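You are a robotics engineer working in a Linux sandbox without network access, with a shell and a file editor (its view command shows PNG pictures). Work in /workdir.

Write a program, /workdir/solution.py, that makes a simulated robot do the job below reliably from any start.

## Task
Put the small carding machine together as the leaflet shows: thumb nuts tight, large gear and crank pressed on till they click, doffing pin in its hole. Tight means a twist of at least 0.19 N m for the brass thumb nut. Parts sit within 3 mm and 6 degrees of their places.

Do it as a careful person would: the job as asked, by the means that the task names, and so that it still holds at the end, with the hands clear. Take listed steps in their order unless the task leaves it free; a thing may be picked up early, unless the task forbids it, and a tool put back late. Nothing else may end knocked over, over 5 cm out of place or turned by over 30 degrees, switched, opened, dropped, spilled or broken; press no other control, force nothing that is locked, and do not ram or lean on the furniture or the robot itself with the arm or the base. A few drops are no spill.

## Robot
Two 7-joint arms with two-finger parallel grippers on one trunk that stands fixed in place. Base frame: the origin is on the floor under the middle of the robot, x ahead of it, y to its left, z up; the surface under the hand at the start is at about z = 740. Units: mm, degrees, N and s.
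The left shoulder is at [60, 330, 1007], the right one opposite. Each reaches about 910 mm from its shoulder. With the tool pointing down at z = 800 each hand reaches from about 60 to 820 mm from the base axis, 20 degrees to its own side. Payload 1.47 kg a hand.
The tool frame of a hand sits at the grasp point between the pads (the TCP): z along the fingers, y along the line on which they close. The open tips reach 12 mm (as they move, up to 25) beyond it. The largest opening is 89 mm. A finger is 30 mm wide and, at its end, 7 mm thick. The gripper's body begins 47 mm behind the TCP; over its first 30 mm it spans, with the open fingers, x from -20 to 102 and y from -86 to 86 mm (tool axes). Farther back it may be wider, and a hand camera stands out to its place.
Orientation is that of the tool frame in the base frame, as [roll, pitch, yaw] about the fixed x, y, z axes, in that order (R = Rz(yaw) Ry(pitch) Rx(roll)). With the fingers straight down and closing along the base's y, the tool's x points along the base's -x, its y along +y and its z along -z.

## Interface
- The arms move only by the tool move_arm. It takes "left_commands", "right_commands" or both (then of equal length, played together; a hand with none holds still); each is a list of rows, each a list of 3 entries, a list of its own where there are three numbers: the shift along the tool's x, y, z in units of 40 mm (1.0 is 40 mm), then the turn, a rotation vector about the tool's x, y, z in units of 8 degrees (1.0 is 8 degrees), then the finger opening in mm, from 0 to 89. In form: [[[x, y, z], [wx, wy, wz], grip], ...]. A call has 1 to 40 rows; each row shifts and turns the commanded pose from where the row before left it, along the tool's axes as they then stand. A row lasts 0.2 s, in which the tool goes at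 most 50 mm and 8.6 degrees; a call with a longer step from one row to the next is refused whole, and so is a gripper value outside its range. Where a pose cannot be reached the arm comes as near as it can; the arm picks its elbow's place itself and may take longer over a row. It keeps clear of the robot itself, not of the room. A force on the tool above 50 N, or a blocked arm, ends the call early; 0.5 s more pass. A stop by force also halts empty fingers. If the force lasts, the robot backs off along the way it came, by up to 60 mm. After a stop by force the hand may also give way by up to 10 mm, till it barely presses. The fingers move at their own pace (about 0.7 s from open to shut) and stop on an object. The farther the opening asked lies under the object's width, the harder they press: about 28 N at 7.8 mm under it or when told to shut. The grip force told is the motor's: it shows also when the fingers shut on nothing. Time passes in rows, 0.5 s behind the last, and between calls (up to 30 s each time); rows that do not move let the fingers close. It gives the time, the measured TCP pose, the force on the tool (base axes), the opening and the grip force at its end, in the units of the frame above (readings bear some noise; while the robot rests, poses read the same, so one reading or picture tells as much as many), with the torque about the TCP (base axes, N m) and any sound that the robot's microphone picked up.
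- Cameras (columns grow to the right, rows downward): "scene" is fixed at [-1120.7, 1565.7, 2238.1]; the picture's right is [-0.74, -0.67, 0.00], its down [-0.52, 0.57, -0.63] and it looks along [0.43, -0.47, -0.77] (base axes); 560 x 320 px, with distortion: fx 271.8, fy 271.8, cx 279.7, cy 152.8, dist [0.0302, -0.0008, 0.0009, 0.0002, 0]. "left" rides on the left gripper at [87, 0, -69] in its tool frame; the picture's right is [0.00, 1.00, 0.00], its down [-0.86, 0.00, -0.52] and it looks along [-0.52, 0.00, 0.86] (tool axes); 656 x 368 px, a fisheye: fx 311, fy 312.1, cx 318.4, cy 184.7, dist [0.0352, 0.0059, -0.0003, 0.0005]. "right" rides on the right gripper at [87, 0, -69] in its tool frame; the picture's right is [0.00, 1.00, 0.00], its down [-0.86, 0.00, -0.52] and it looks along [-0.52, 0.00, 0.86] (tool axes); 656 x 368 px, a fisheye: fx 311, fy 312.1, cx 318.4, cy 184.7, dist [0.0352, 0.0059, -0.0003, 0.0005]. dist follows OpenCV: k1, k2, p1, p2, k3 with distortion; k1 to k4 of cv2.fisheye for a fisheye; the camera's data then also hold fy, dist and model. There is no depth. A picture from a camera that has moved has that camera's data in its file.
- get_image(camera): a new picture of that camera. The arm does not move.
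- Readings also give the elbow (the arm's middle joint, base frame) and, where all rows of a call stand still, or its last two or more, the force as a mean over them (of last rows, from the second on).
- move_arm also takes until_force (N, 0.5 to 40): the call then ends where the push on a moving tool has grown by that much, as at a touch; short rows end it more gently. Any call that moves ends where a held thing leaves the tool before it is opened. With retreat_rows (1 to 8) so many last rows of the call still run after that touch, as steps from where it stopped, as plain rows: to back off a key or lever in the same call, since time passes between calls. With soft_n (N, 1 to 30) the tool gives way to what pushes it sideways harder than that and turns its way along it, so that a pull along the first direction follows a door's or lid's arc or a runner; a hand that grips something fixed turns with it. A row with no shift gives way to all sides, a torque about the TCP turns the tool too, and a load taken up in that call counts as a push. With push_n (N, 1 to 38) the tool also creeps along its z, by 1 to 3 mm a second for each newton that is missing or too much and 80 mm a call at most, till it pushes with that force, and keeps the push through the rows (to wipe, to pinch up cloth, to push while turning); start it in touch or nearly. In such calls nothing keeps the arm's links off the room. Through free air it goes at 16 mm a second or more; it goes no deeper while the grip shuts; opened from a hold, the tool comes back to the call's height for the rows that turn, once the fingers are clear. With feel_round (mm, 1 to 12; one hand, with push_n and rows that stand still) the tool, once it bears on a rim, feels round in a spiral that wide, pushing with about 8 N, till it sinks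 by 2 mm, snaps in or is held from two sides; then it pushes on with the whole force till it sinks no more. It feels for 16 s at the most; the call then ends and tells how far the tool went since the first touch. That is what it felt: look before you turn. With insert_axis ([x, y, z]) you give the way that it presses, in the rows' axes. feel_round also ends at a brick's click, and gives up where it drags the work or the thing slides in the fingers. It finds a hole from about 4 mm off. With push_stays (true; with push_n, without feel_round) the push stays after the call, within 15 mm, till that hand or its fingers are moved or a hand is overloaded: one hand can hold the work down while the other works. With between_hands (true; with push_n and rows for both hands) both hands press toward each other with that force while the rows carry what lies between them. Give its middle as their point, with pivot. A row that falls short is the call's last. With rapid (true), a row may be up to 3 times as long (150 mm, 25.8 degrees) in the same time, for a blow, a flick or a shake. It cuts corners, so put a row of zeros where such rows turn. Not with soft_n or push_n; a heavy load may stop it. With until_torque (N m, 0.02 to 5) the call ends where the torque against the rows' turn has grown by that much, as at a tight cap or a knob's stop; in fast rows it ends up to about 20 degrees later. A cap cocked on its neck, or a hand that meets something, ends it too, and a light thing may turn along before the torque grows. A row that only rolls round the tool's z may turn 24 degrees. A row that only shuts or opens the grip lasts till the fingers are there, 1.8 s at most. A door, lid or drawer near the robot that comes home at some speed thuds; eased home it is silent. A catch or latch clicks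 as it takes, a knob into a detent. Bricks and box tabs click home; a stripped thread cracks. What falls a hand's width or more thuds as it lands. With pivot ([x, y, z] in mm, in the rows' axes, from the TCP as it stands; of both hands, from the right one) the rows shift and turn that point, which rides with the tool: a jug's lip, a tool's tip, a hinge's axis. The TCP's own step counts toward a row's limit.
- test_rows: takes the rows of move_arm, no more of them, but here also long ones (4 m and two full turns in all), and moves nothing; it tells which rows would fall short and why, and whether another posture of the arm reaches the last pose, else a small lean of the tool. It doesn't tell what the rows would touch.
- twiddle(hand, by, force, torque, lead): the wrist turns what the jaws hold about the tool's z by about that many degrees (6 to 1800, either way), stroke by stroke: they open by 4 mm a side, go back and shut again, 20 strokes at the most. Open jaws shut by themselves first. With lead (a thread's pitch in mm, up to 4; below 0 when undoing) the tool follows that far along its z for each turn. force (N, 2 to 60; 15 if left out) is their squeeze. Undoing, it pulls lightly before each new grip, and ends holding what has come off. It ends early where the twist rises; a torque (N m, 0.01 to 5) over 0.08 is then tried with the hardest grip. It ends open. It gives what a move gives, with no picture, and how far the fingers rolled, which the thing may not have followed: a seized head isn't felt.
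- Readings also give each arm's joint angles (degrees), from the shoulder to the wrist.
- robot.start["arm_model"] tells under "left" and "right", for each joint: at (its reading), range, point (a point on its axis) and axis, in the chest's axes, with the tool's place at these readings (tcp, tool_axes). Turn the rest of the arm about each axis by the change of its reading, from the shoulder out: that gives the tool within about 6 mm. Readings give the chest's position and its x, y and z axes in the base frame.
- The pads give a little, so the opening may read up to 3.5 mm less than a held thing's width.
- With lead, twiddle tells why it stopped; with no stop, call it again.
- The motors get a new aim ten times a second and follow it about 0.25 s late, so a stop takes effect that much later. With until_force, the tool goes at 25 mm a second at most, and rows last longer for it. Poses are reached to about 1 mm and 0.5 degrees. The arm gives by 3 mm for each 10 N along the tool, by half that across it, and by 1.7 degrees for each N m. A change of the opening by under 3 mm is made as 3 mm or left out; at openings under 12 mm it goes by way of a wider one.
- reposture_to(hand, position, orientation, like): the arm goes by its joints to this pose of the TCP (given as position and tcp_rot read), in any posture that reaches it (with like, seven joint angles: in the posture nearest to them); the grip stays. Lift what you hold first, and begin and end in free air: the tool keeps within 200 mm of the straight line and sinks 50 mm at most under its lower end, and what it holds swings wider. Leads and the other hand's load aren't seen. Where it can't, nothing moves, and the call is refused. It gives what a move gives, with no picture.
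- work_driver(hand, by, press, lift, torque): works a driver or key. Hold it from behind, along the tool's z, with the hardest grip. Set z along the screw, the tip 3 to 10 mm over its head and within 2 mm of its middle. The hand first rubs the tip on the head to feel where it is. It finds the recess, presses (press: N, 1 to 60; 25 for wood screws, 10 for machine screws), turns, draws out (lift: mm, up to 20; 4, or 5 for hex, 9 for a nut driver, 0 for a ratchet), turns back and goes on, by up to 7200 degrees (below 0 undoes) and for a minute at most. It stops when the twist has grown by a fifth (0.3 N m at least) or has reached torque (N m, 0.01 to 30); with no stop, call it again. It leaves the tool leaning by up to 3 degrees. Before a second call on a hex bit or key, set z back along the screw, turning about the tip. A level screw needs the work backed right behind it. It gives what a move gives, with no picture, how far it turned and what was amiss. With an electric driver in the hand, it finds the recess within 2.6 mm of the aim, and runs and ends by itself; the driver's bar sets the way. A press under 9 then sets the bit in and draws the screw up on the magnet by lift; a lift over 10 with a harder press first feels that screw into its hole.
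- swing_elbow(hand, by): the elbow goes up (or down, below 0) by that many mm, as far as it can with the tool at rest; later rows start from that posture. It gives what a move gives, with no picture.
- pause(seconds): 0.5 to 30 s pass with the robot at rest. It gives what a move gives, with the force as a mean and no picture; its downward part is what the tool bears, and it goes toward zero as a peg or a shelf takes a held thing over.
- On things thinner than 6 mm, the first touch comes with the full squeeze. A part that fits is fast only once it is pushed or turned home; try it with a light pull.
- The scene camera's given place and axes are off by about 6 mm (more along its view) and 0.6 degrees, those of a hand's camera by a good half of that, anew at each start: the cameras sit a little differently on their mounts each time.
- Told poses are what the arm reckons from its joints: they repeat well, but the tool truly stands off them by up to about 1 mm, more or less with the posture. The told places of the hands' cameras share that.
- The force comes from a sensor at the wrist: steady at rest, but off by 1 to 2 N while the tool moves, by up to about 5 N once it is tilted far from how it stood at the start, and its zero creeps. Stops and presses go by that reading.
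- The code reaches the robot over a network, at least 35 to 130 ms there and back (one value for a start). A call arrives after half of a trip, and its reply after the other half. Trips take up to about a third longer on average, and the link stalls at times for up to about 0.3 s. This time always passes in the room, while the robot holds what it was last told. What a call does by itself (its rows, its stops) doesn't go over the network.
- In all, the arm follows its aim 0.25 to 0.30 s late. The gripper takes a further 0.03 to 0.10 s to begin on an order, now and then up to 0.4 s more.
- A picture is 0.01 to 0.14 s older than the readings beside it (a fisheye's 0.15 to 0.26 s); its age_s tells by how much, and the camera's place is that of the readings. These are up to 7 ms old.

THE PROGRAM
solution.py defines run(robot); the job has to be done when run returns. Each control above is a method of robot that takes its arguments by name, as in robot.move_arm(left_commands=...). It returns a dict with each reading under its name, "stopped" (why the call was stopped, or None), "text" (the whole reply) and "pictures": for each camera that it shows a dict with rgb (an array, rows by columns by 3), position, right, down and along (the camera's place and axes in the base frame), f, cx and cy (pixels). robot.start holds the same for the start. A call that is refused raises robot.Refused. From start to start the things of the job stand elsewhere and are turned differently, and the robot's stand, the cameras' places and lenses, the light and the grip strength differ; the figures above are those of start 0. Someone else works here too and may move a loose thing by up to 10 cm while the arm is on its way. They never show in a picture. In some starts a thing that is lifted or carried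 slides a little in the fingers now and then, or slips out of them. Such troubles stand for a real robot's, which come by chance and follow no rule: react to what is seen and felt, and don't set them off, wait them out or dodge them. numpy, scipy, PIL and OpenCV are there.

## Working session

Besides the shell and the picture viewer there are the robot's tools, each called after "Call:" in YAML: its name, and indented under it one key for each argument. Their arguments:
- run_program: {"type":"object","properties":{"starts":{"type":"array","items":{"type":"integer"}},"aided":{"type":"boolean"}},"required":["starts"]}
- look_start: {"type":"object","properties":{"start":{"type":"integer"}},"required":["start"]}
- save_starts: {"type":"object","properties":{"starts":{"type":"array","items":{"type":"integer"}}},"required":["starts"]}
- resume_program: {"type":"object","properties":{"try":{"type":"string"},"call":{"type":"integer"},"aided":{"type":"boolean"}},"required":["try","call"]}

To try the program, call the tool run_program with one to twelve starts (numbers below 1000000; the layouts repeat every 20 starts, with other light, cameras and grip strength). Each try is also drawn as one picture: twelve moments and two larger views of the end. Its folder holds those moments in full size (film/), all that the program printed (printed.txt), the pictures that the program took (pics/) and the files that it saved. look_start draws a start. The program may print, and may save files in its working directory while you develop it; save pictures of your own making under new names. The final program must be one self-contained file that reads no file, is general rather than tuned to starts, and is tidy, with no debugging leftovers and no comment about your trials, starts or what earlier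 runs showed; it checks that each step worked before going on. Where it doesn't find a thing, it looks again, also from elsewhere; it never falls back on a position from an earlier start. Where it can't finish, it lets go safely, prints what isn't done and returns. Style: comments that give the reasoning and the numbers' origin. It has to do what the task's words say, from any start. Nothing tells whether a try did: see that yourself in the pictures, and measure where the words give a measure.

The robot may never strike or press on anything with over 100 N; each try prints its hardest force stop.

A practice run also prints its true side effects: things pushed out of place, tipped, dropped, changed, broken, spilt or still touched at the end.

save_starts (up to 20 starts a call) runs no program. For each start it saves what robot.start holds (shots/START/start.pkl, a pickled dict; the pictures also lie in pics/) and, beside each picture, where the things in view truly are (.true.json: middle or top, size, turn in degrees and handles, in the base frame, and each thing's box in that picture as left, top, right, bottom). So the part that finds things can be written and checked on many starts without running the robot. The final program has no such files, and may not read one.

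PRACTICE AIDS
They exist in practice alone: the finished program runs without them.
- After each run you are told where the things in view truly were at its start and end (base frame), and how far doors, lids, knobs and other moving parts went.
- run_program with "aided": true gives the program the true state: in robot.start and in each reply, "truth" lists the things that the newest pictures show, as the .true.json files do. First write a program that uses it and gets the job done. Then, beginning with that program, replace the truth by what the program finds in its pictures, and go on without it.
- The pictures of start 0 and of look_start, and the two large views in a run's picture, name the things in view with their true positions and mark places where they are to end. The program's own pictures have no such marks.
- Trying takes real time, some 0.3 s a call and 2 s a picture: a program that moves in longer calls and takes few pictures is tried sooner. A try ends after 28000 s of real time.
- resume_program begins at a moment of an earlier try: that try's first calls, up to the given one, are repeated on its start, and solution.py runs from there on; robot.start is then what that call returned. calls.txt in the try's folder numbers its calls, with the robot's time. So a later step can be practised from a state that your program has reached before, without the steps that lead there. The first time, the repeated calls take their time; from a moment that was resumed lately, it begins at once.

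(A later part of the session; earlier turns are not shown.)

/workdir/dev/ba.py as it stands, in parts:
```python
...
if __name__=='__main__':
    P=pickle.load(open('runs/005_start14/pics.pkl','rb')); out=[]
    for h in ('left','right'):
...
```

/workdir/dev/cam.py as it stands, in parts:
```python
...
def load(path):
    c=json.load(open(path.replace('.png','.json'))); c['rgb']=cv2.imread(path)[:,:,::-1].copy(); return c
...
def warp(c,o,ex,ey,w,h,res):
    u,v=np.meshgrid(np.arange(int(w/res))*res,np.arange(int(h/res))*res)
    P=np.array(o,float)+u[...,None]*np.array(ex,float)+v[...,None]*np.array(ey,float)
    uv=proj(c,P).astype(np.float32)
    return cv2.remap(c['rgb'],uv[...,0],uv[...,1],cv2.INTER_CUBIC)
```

View /workdir/tmp/a.png

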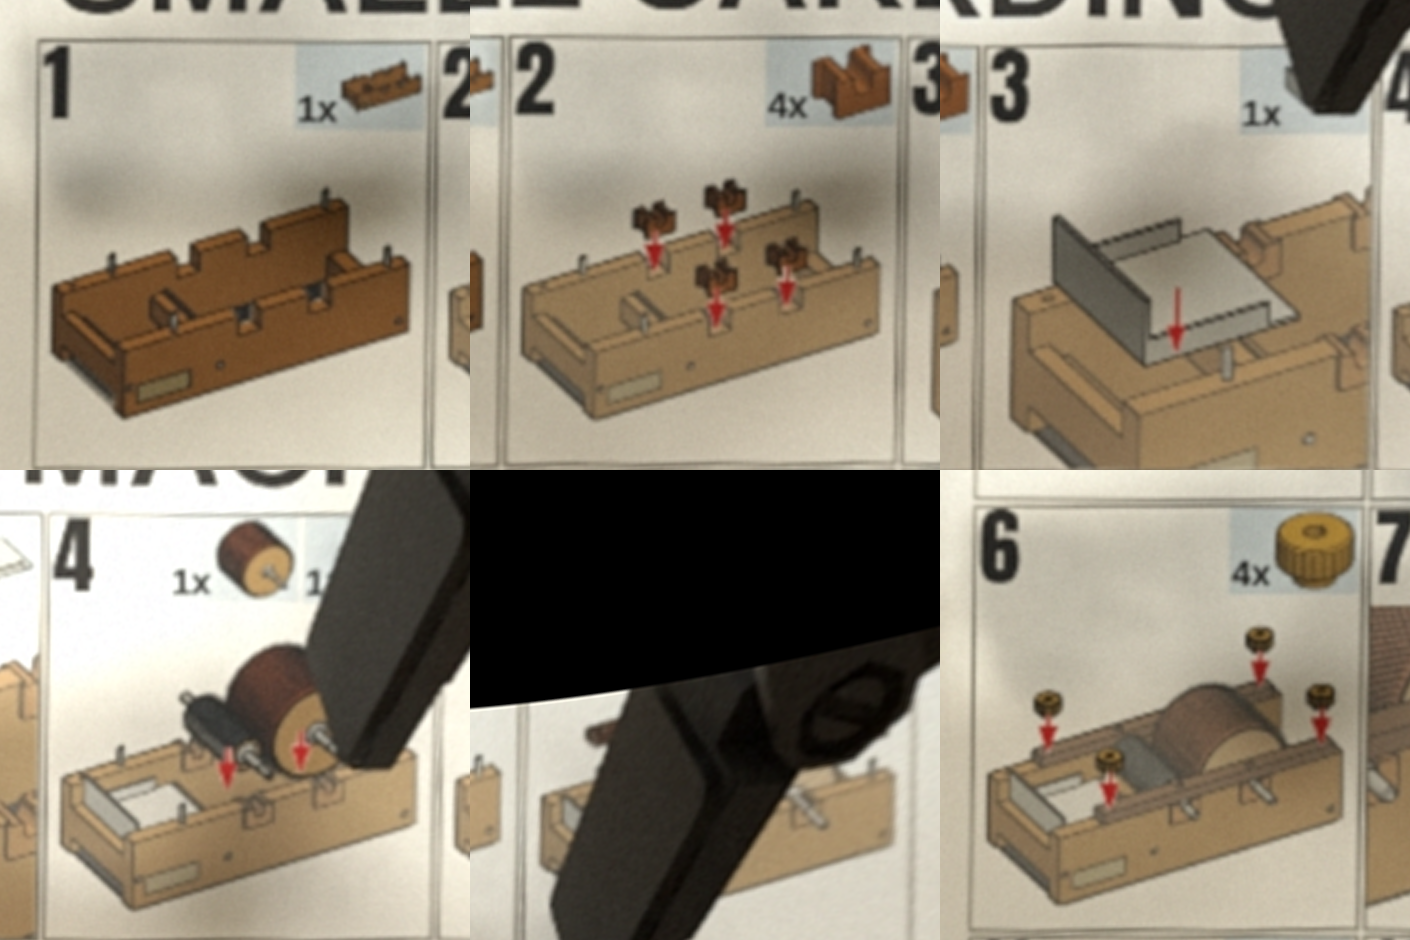

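View /workdir/tmp/b.png

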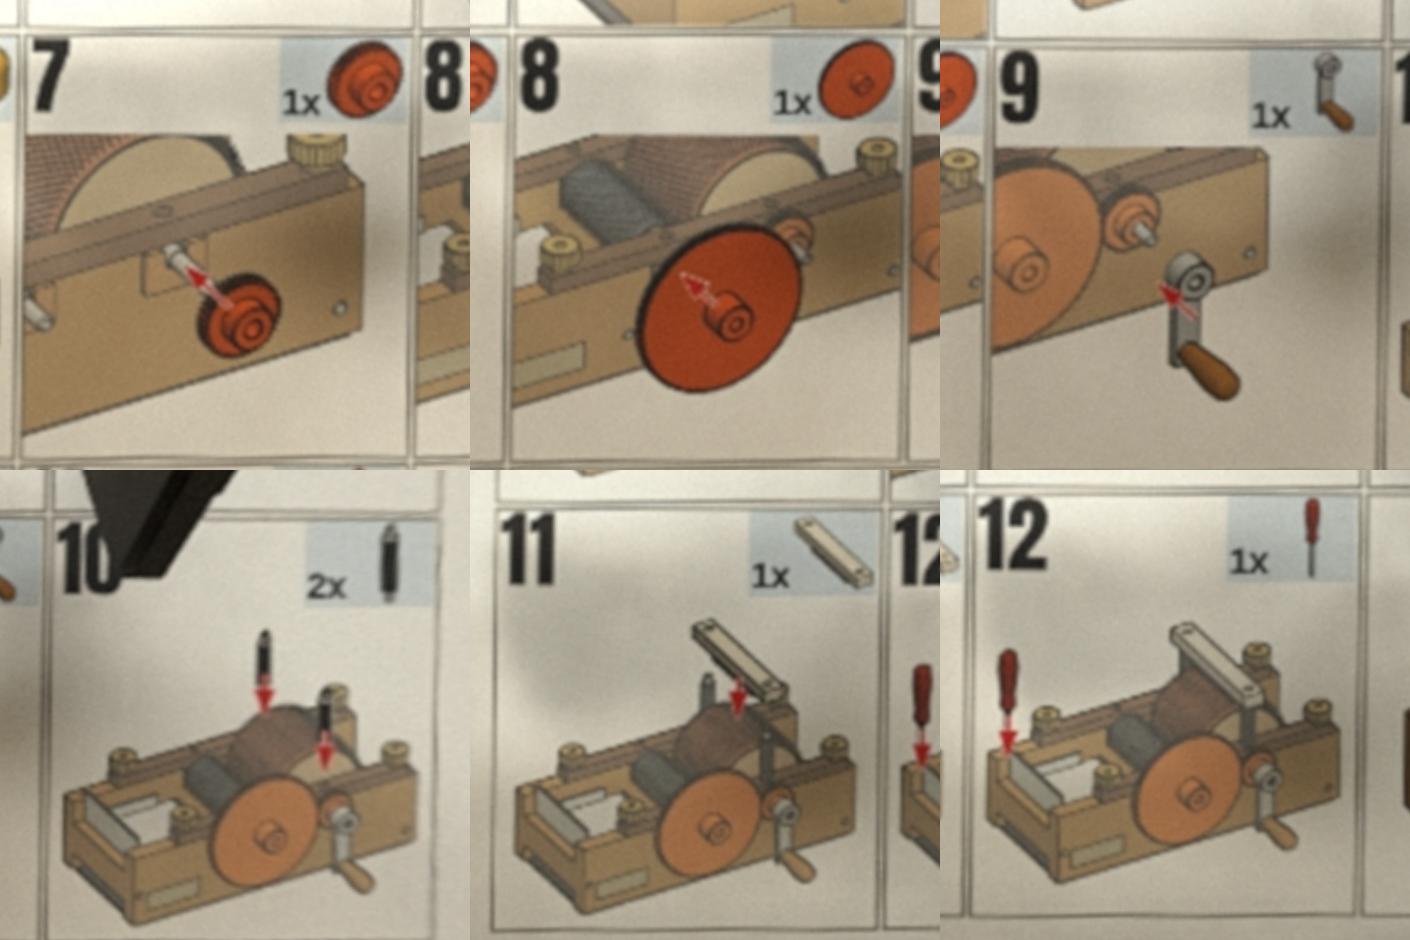

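View /workdir/tmp/c.png

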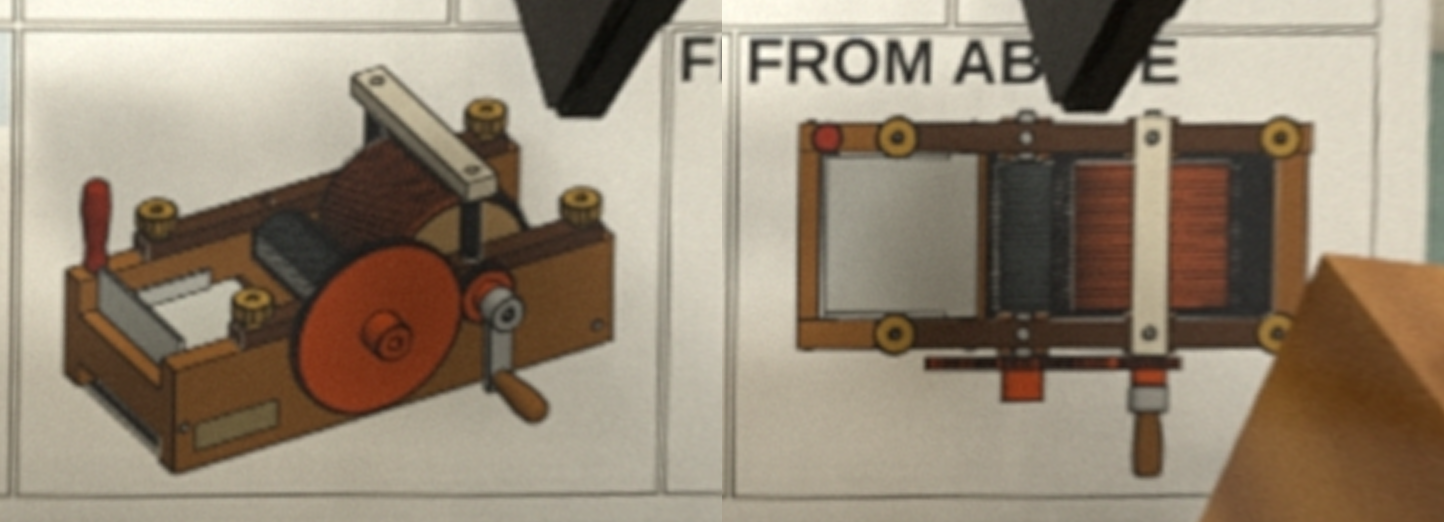

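```bash
cd /workdir; python3 dev/ba.py && python3 - <<'E'
import pickle,cv2,numpy as np
C=pickle.load(open('/workdir/tmp/s14.pkl','rb'))
def m(ids,name):
    ims=[]
    for i in ids:
        im=C[i]['rgb'][:,:,::-1].copy(); cv2.putText(im,str(i),(5,25),0,0.8,(255,255,0),2); ims.append(im)
    cv2.imwrite(name,np.vstack([np.hstack(ims[i:i+2]) for i in range(0,len(ims),2)]))
m(range(3,11),'/workdir/tmp/a.png'); m([11,12,13,14,15,17,19,20],'/workdir/tmp/b.png'); m([25,26,27,28,29,30,31,35],'/workdir/tmp/c.png')
E
```

```text
55 [ -0.53  93.23 145.62 -64.64 -19.32  96.25] med 0.04167494475584841
165 [ 0.91  3.07 -8.27  0.29 -0.26  0.55] med 0.4759623835421268
860 [ 0.24  3.55 -7.97  0.39 -0.12  0.46] med 0.8468397678198019
24 [-5.0000e-02  1.2679e+02  8.9570e+01  2.3000e-01  6.6290e+01 -7.5100e+00] med 0.07614829697630157
114 [-0.33  4.55 -5.88  0.26 -0.01 -0.11] med 1.0238202705750374
381 [-0.76  5.22 -6.18  0.36  0.03 -0.09] med 1.0800355180579355
```

View /workdir/tmp/a.png

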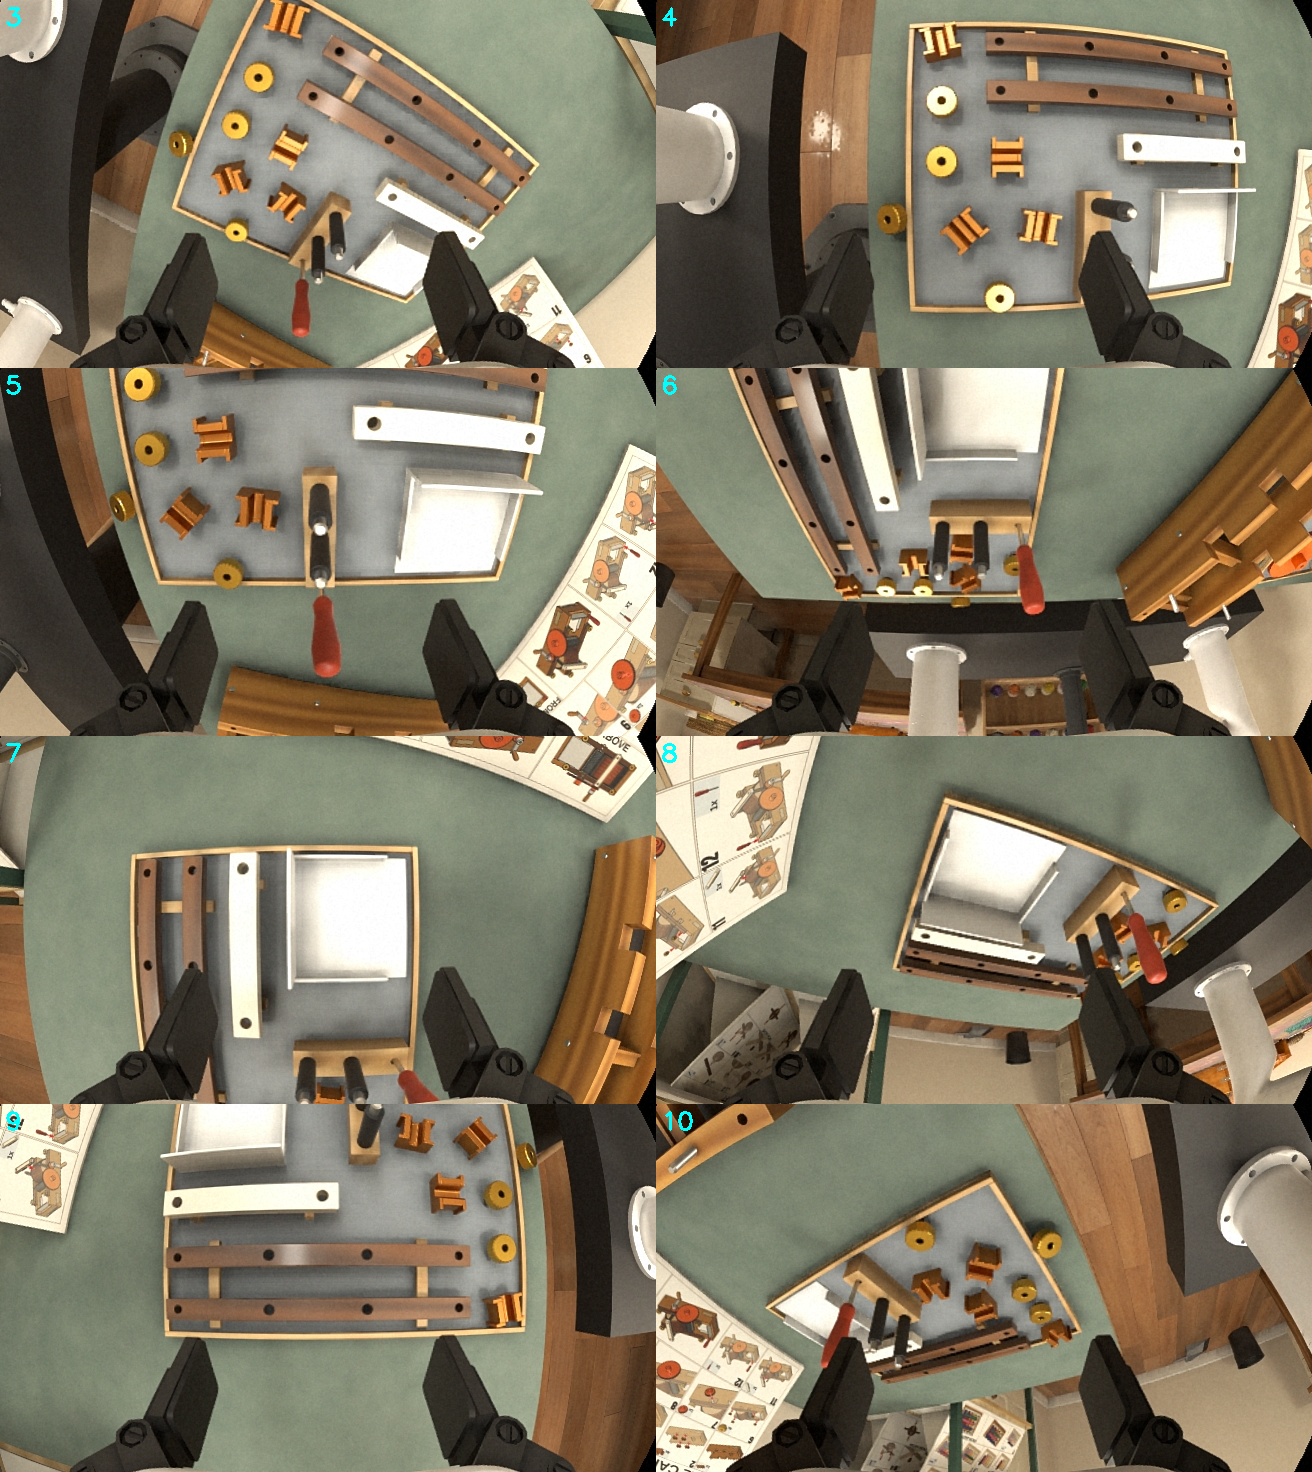

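View /workdir/tmp/b.png

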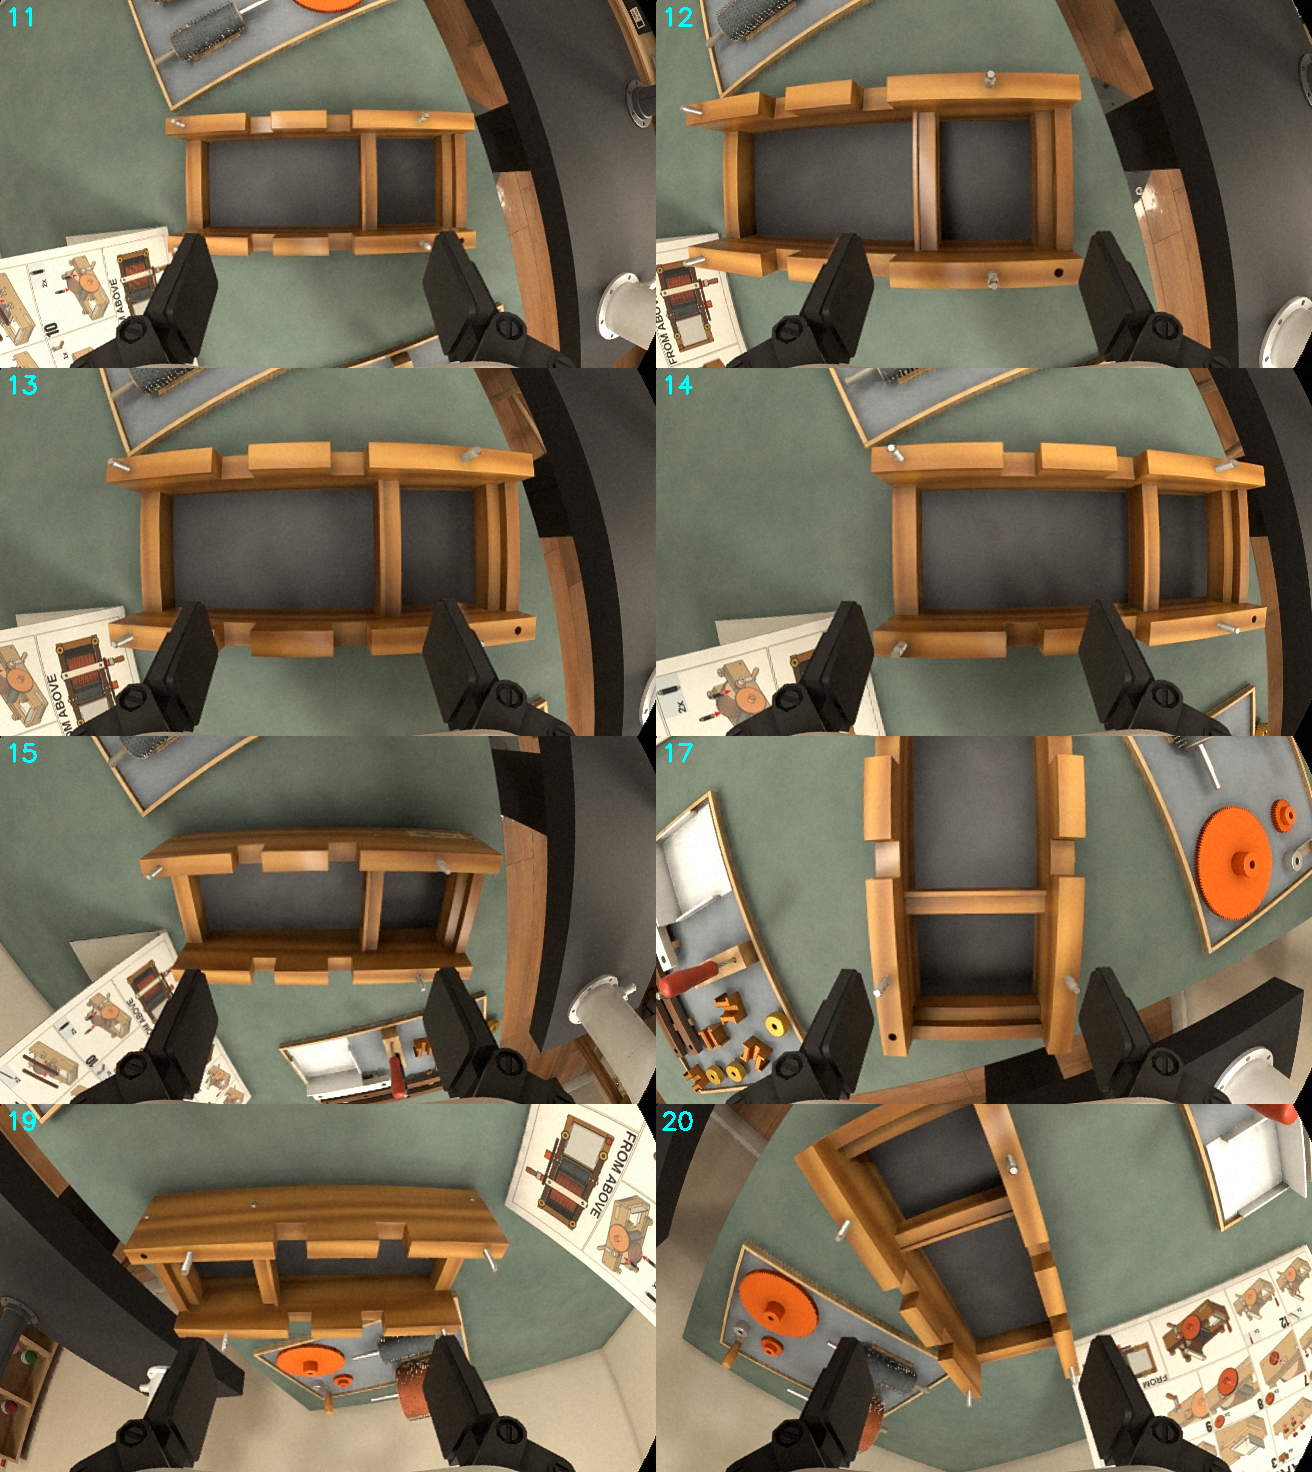

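View /workdir/tmp/c.png

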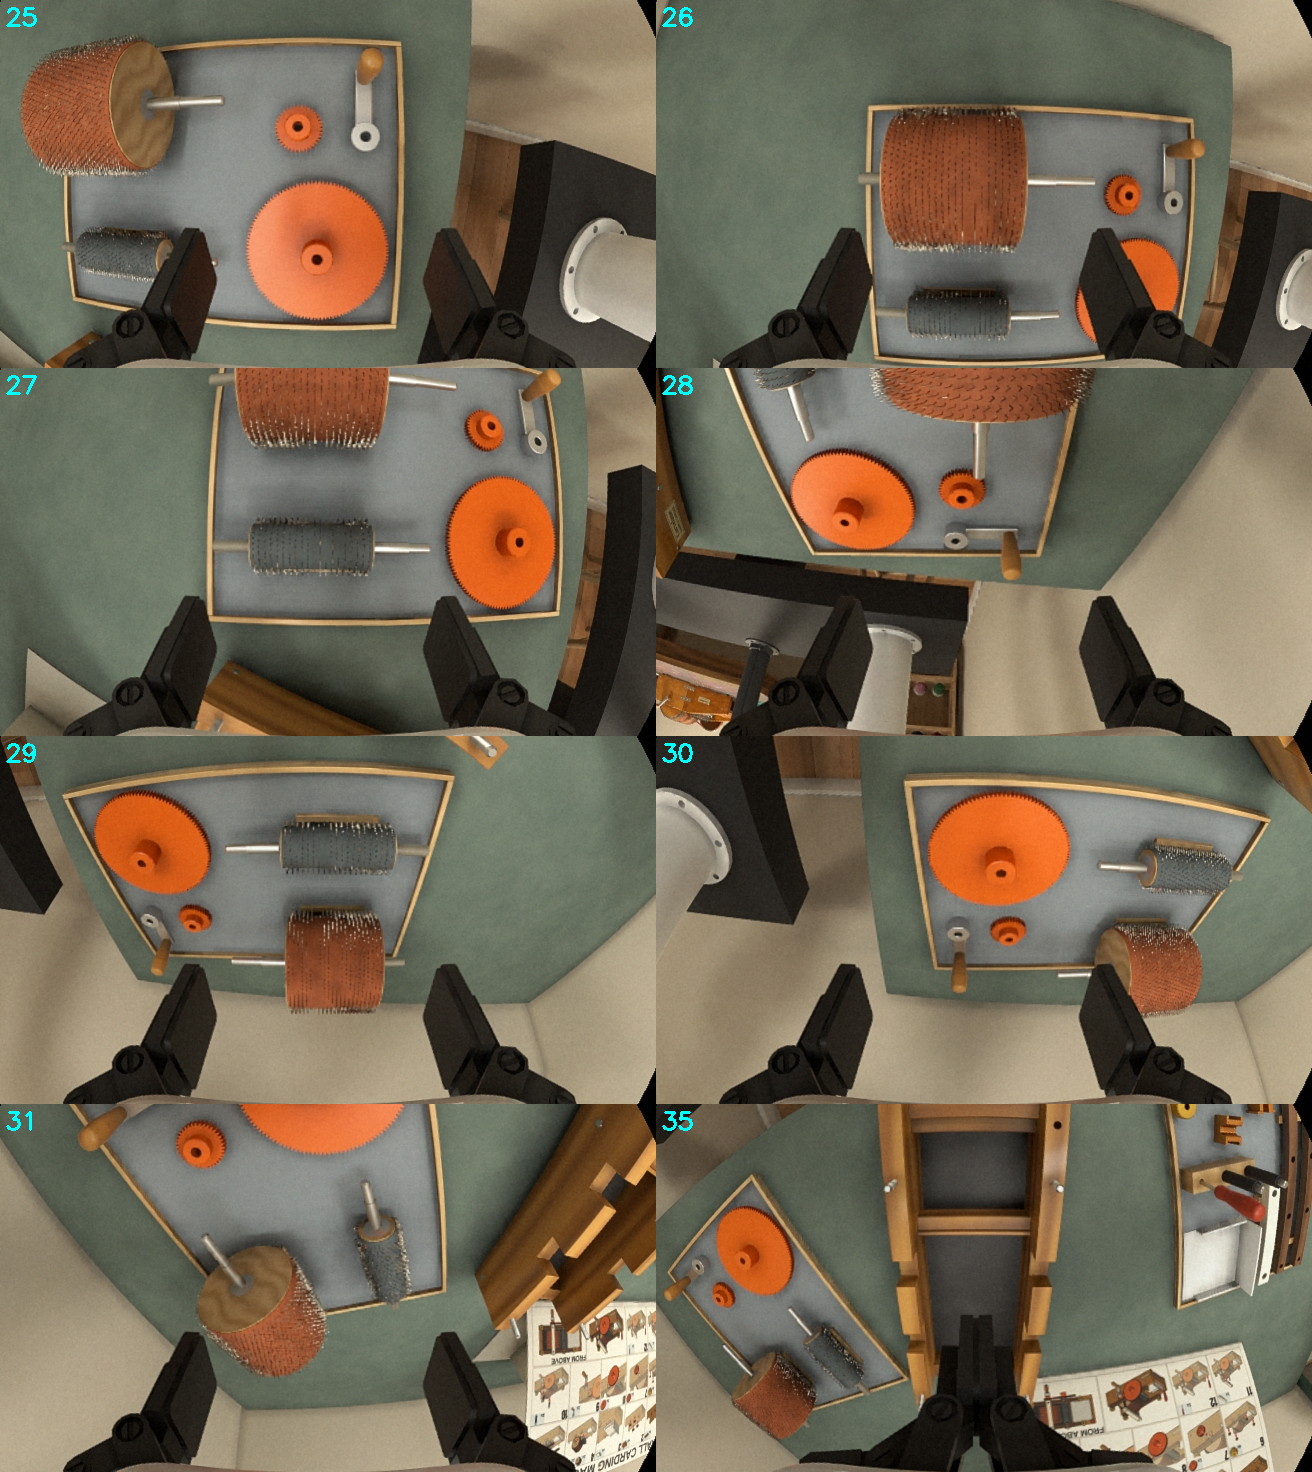

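```bash
cd /workdir
python3 - <<'E'
import sys,pickle; sys.path.insert(0,'dev')
from cam import *
from ba import corr
C=pickle.load(open('runs/005_start14/pics.pkl','rb'))
def Rz(a): a=np.radians(a); return np.array([[np.cos(a),-np.sin(a),0],[np.sin(a),np.cos(a),0],[0,0,1]])
def ortho(c,o,R,x0,x1,y0,y1,res,grid=10):
    im=warp(c,np.array(o)+R[:,0]*x0+R[:,1]*y1,R[:,0],-R[:,1],x1-x0,y1-y0,res)[:,:,::-1].copy()
    for x in range(int(np.ceil(x0/grid))*grid,x1,grid):
        u=int(round((x-x0)/res)); cv2.line(im,(u,0),(u,8),(255,255,0),1)
        if x%(2*grid)==0: cv2.putText(im,str(x),(u-8,20),0,0.35,(255,255,0),1)
    for y in range(int(np.ceil(y0/grid))*grid,y1,grid):
        v=int(round((y1-y)/res)); cv2.line(im,(0,v),(8,v),(255,255,0),1)
        if y%(2*grid)==0: cv2.putText(im,str(y),(10,v+4),0,0.35,(255,255,0),1)
    return im
R=Rz(-19)
a=ortho(C[13],[495,-57,820],R,-175,175,-80,80,0.25)
b=ortho(C[19],np.array([495,-57,740])+R[:,1]*70,R@np.array([[1,0,0],[0,0,-1],[0,1,0]]),-175,175,-10,110,0.25)
cv2.imwrite('tmp/a.png',np.vstack([a,b]))
E
```

```text
(no output)
```

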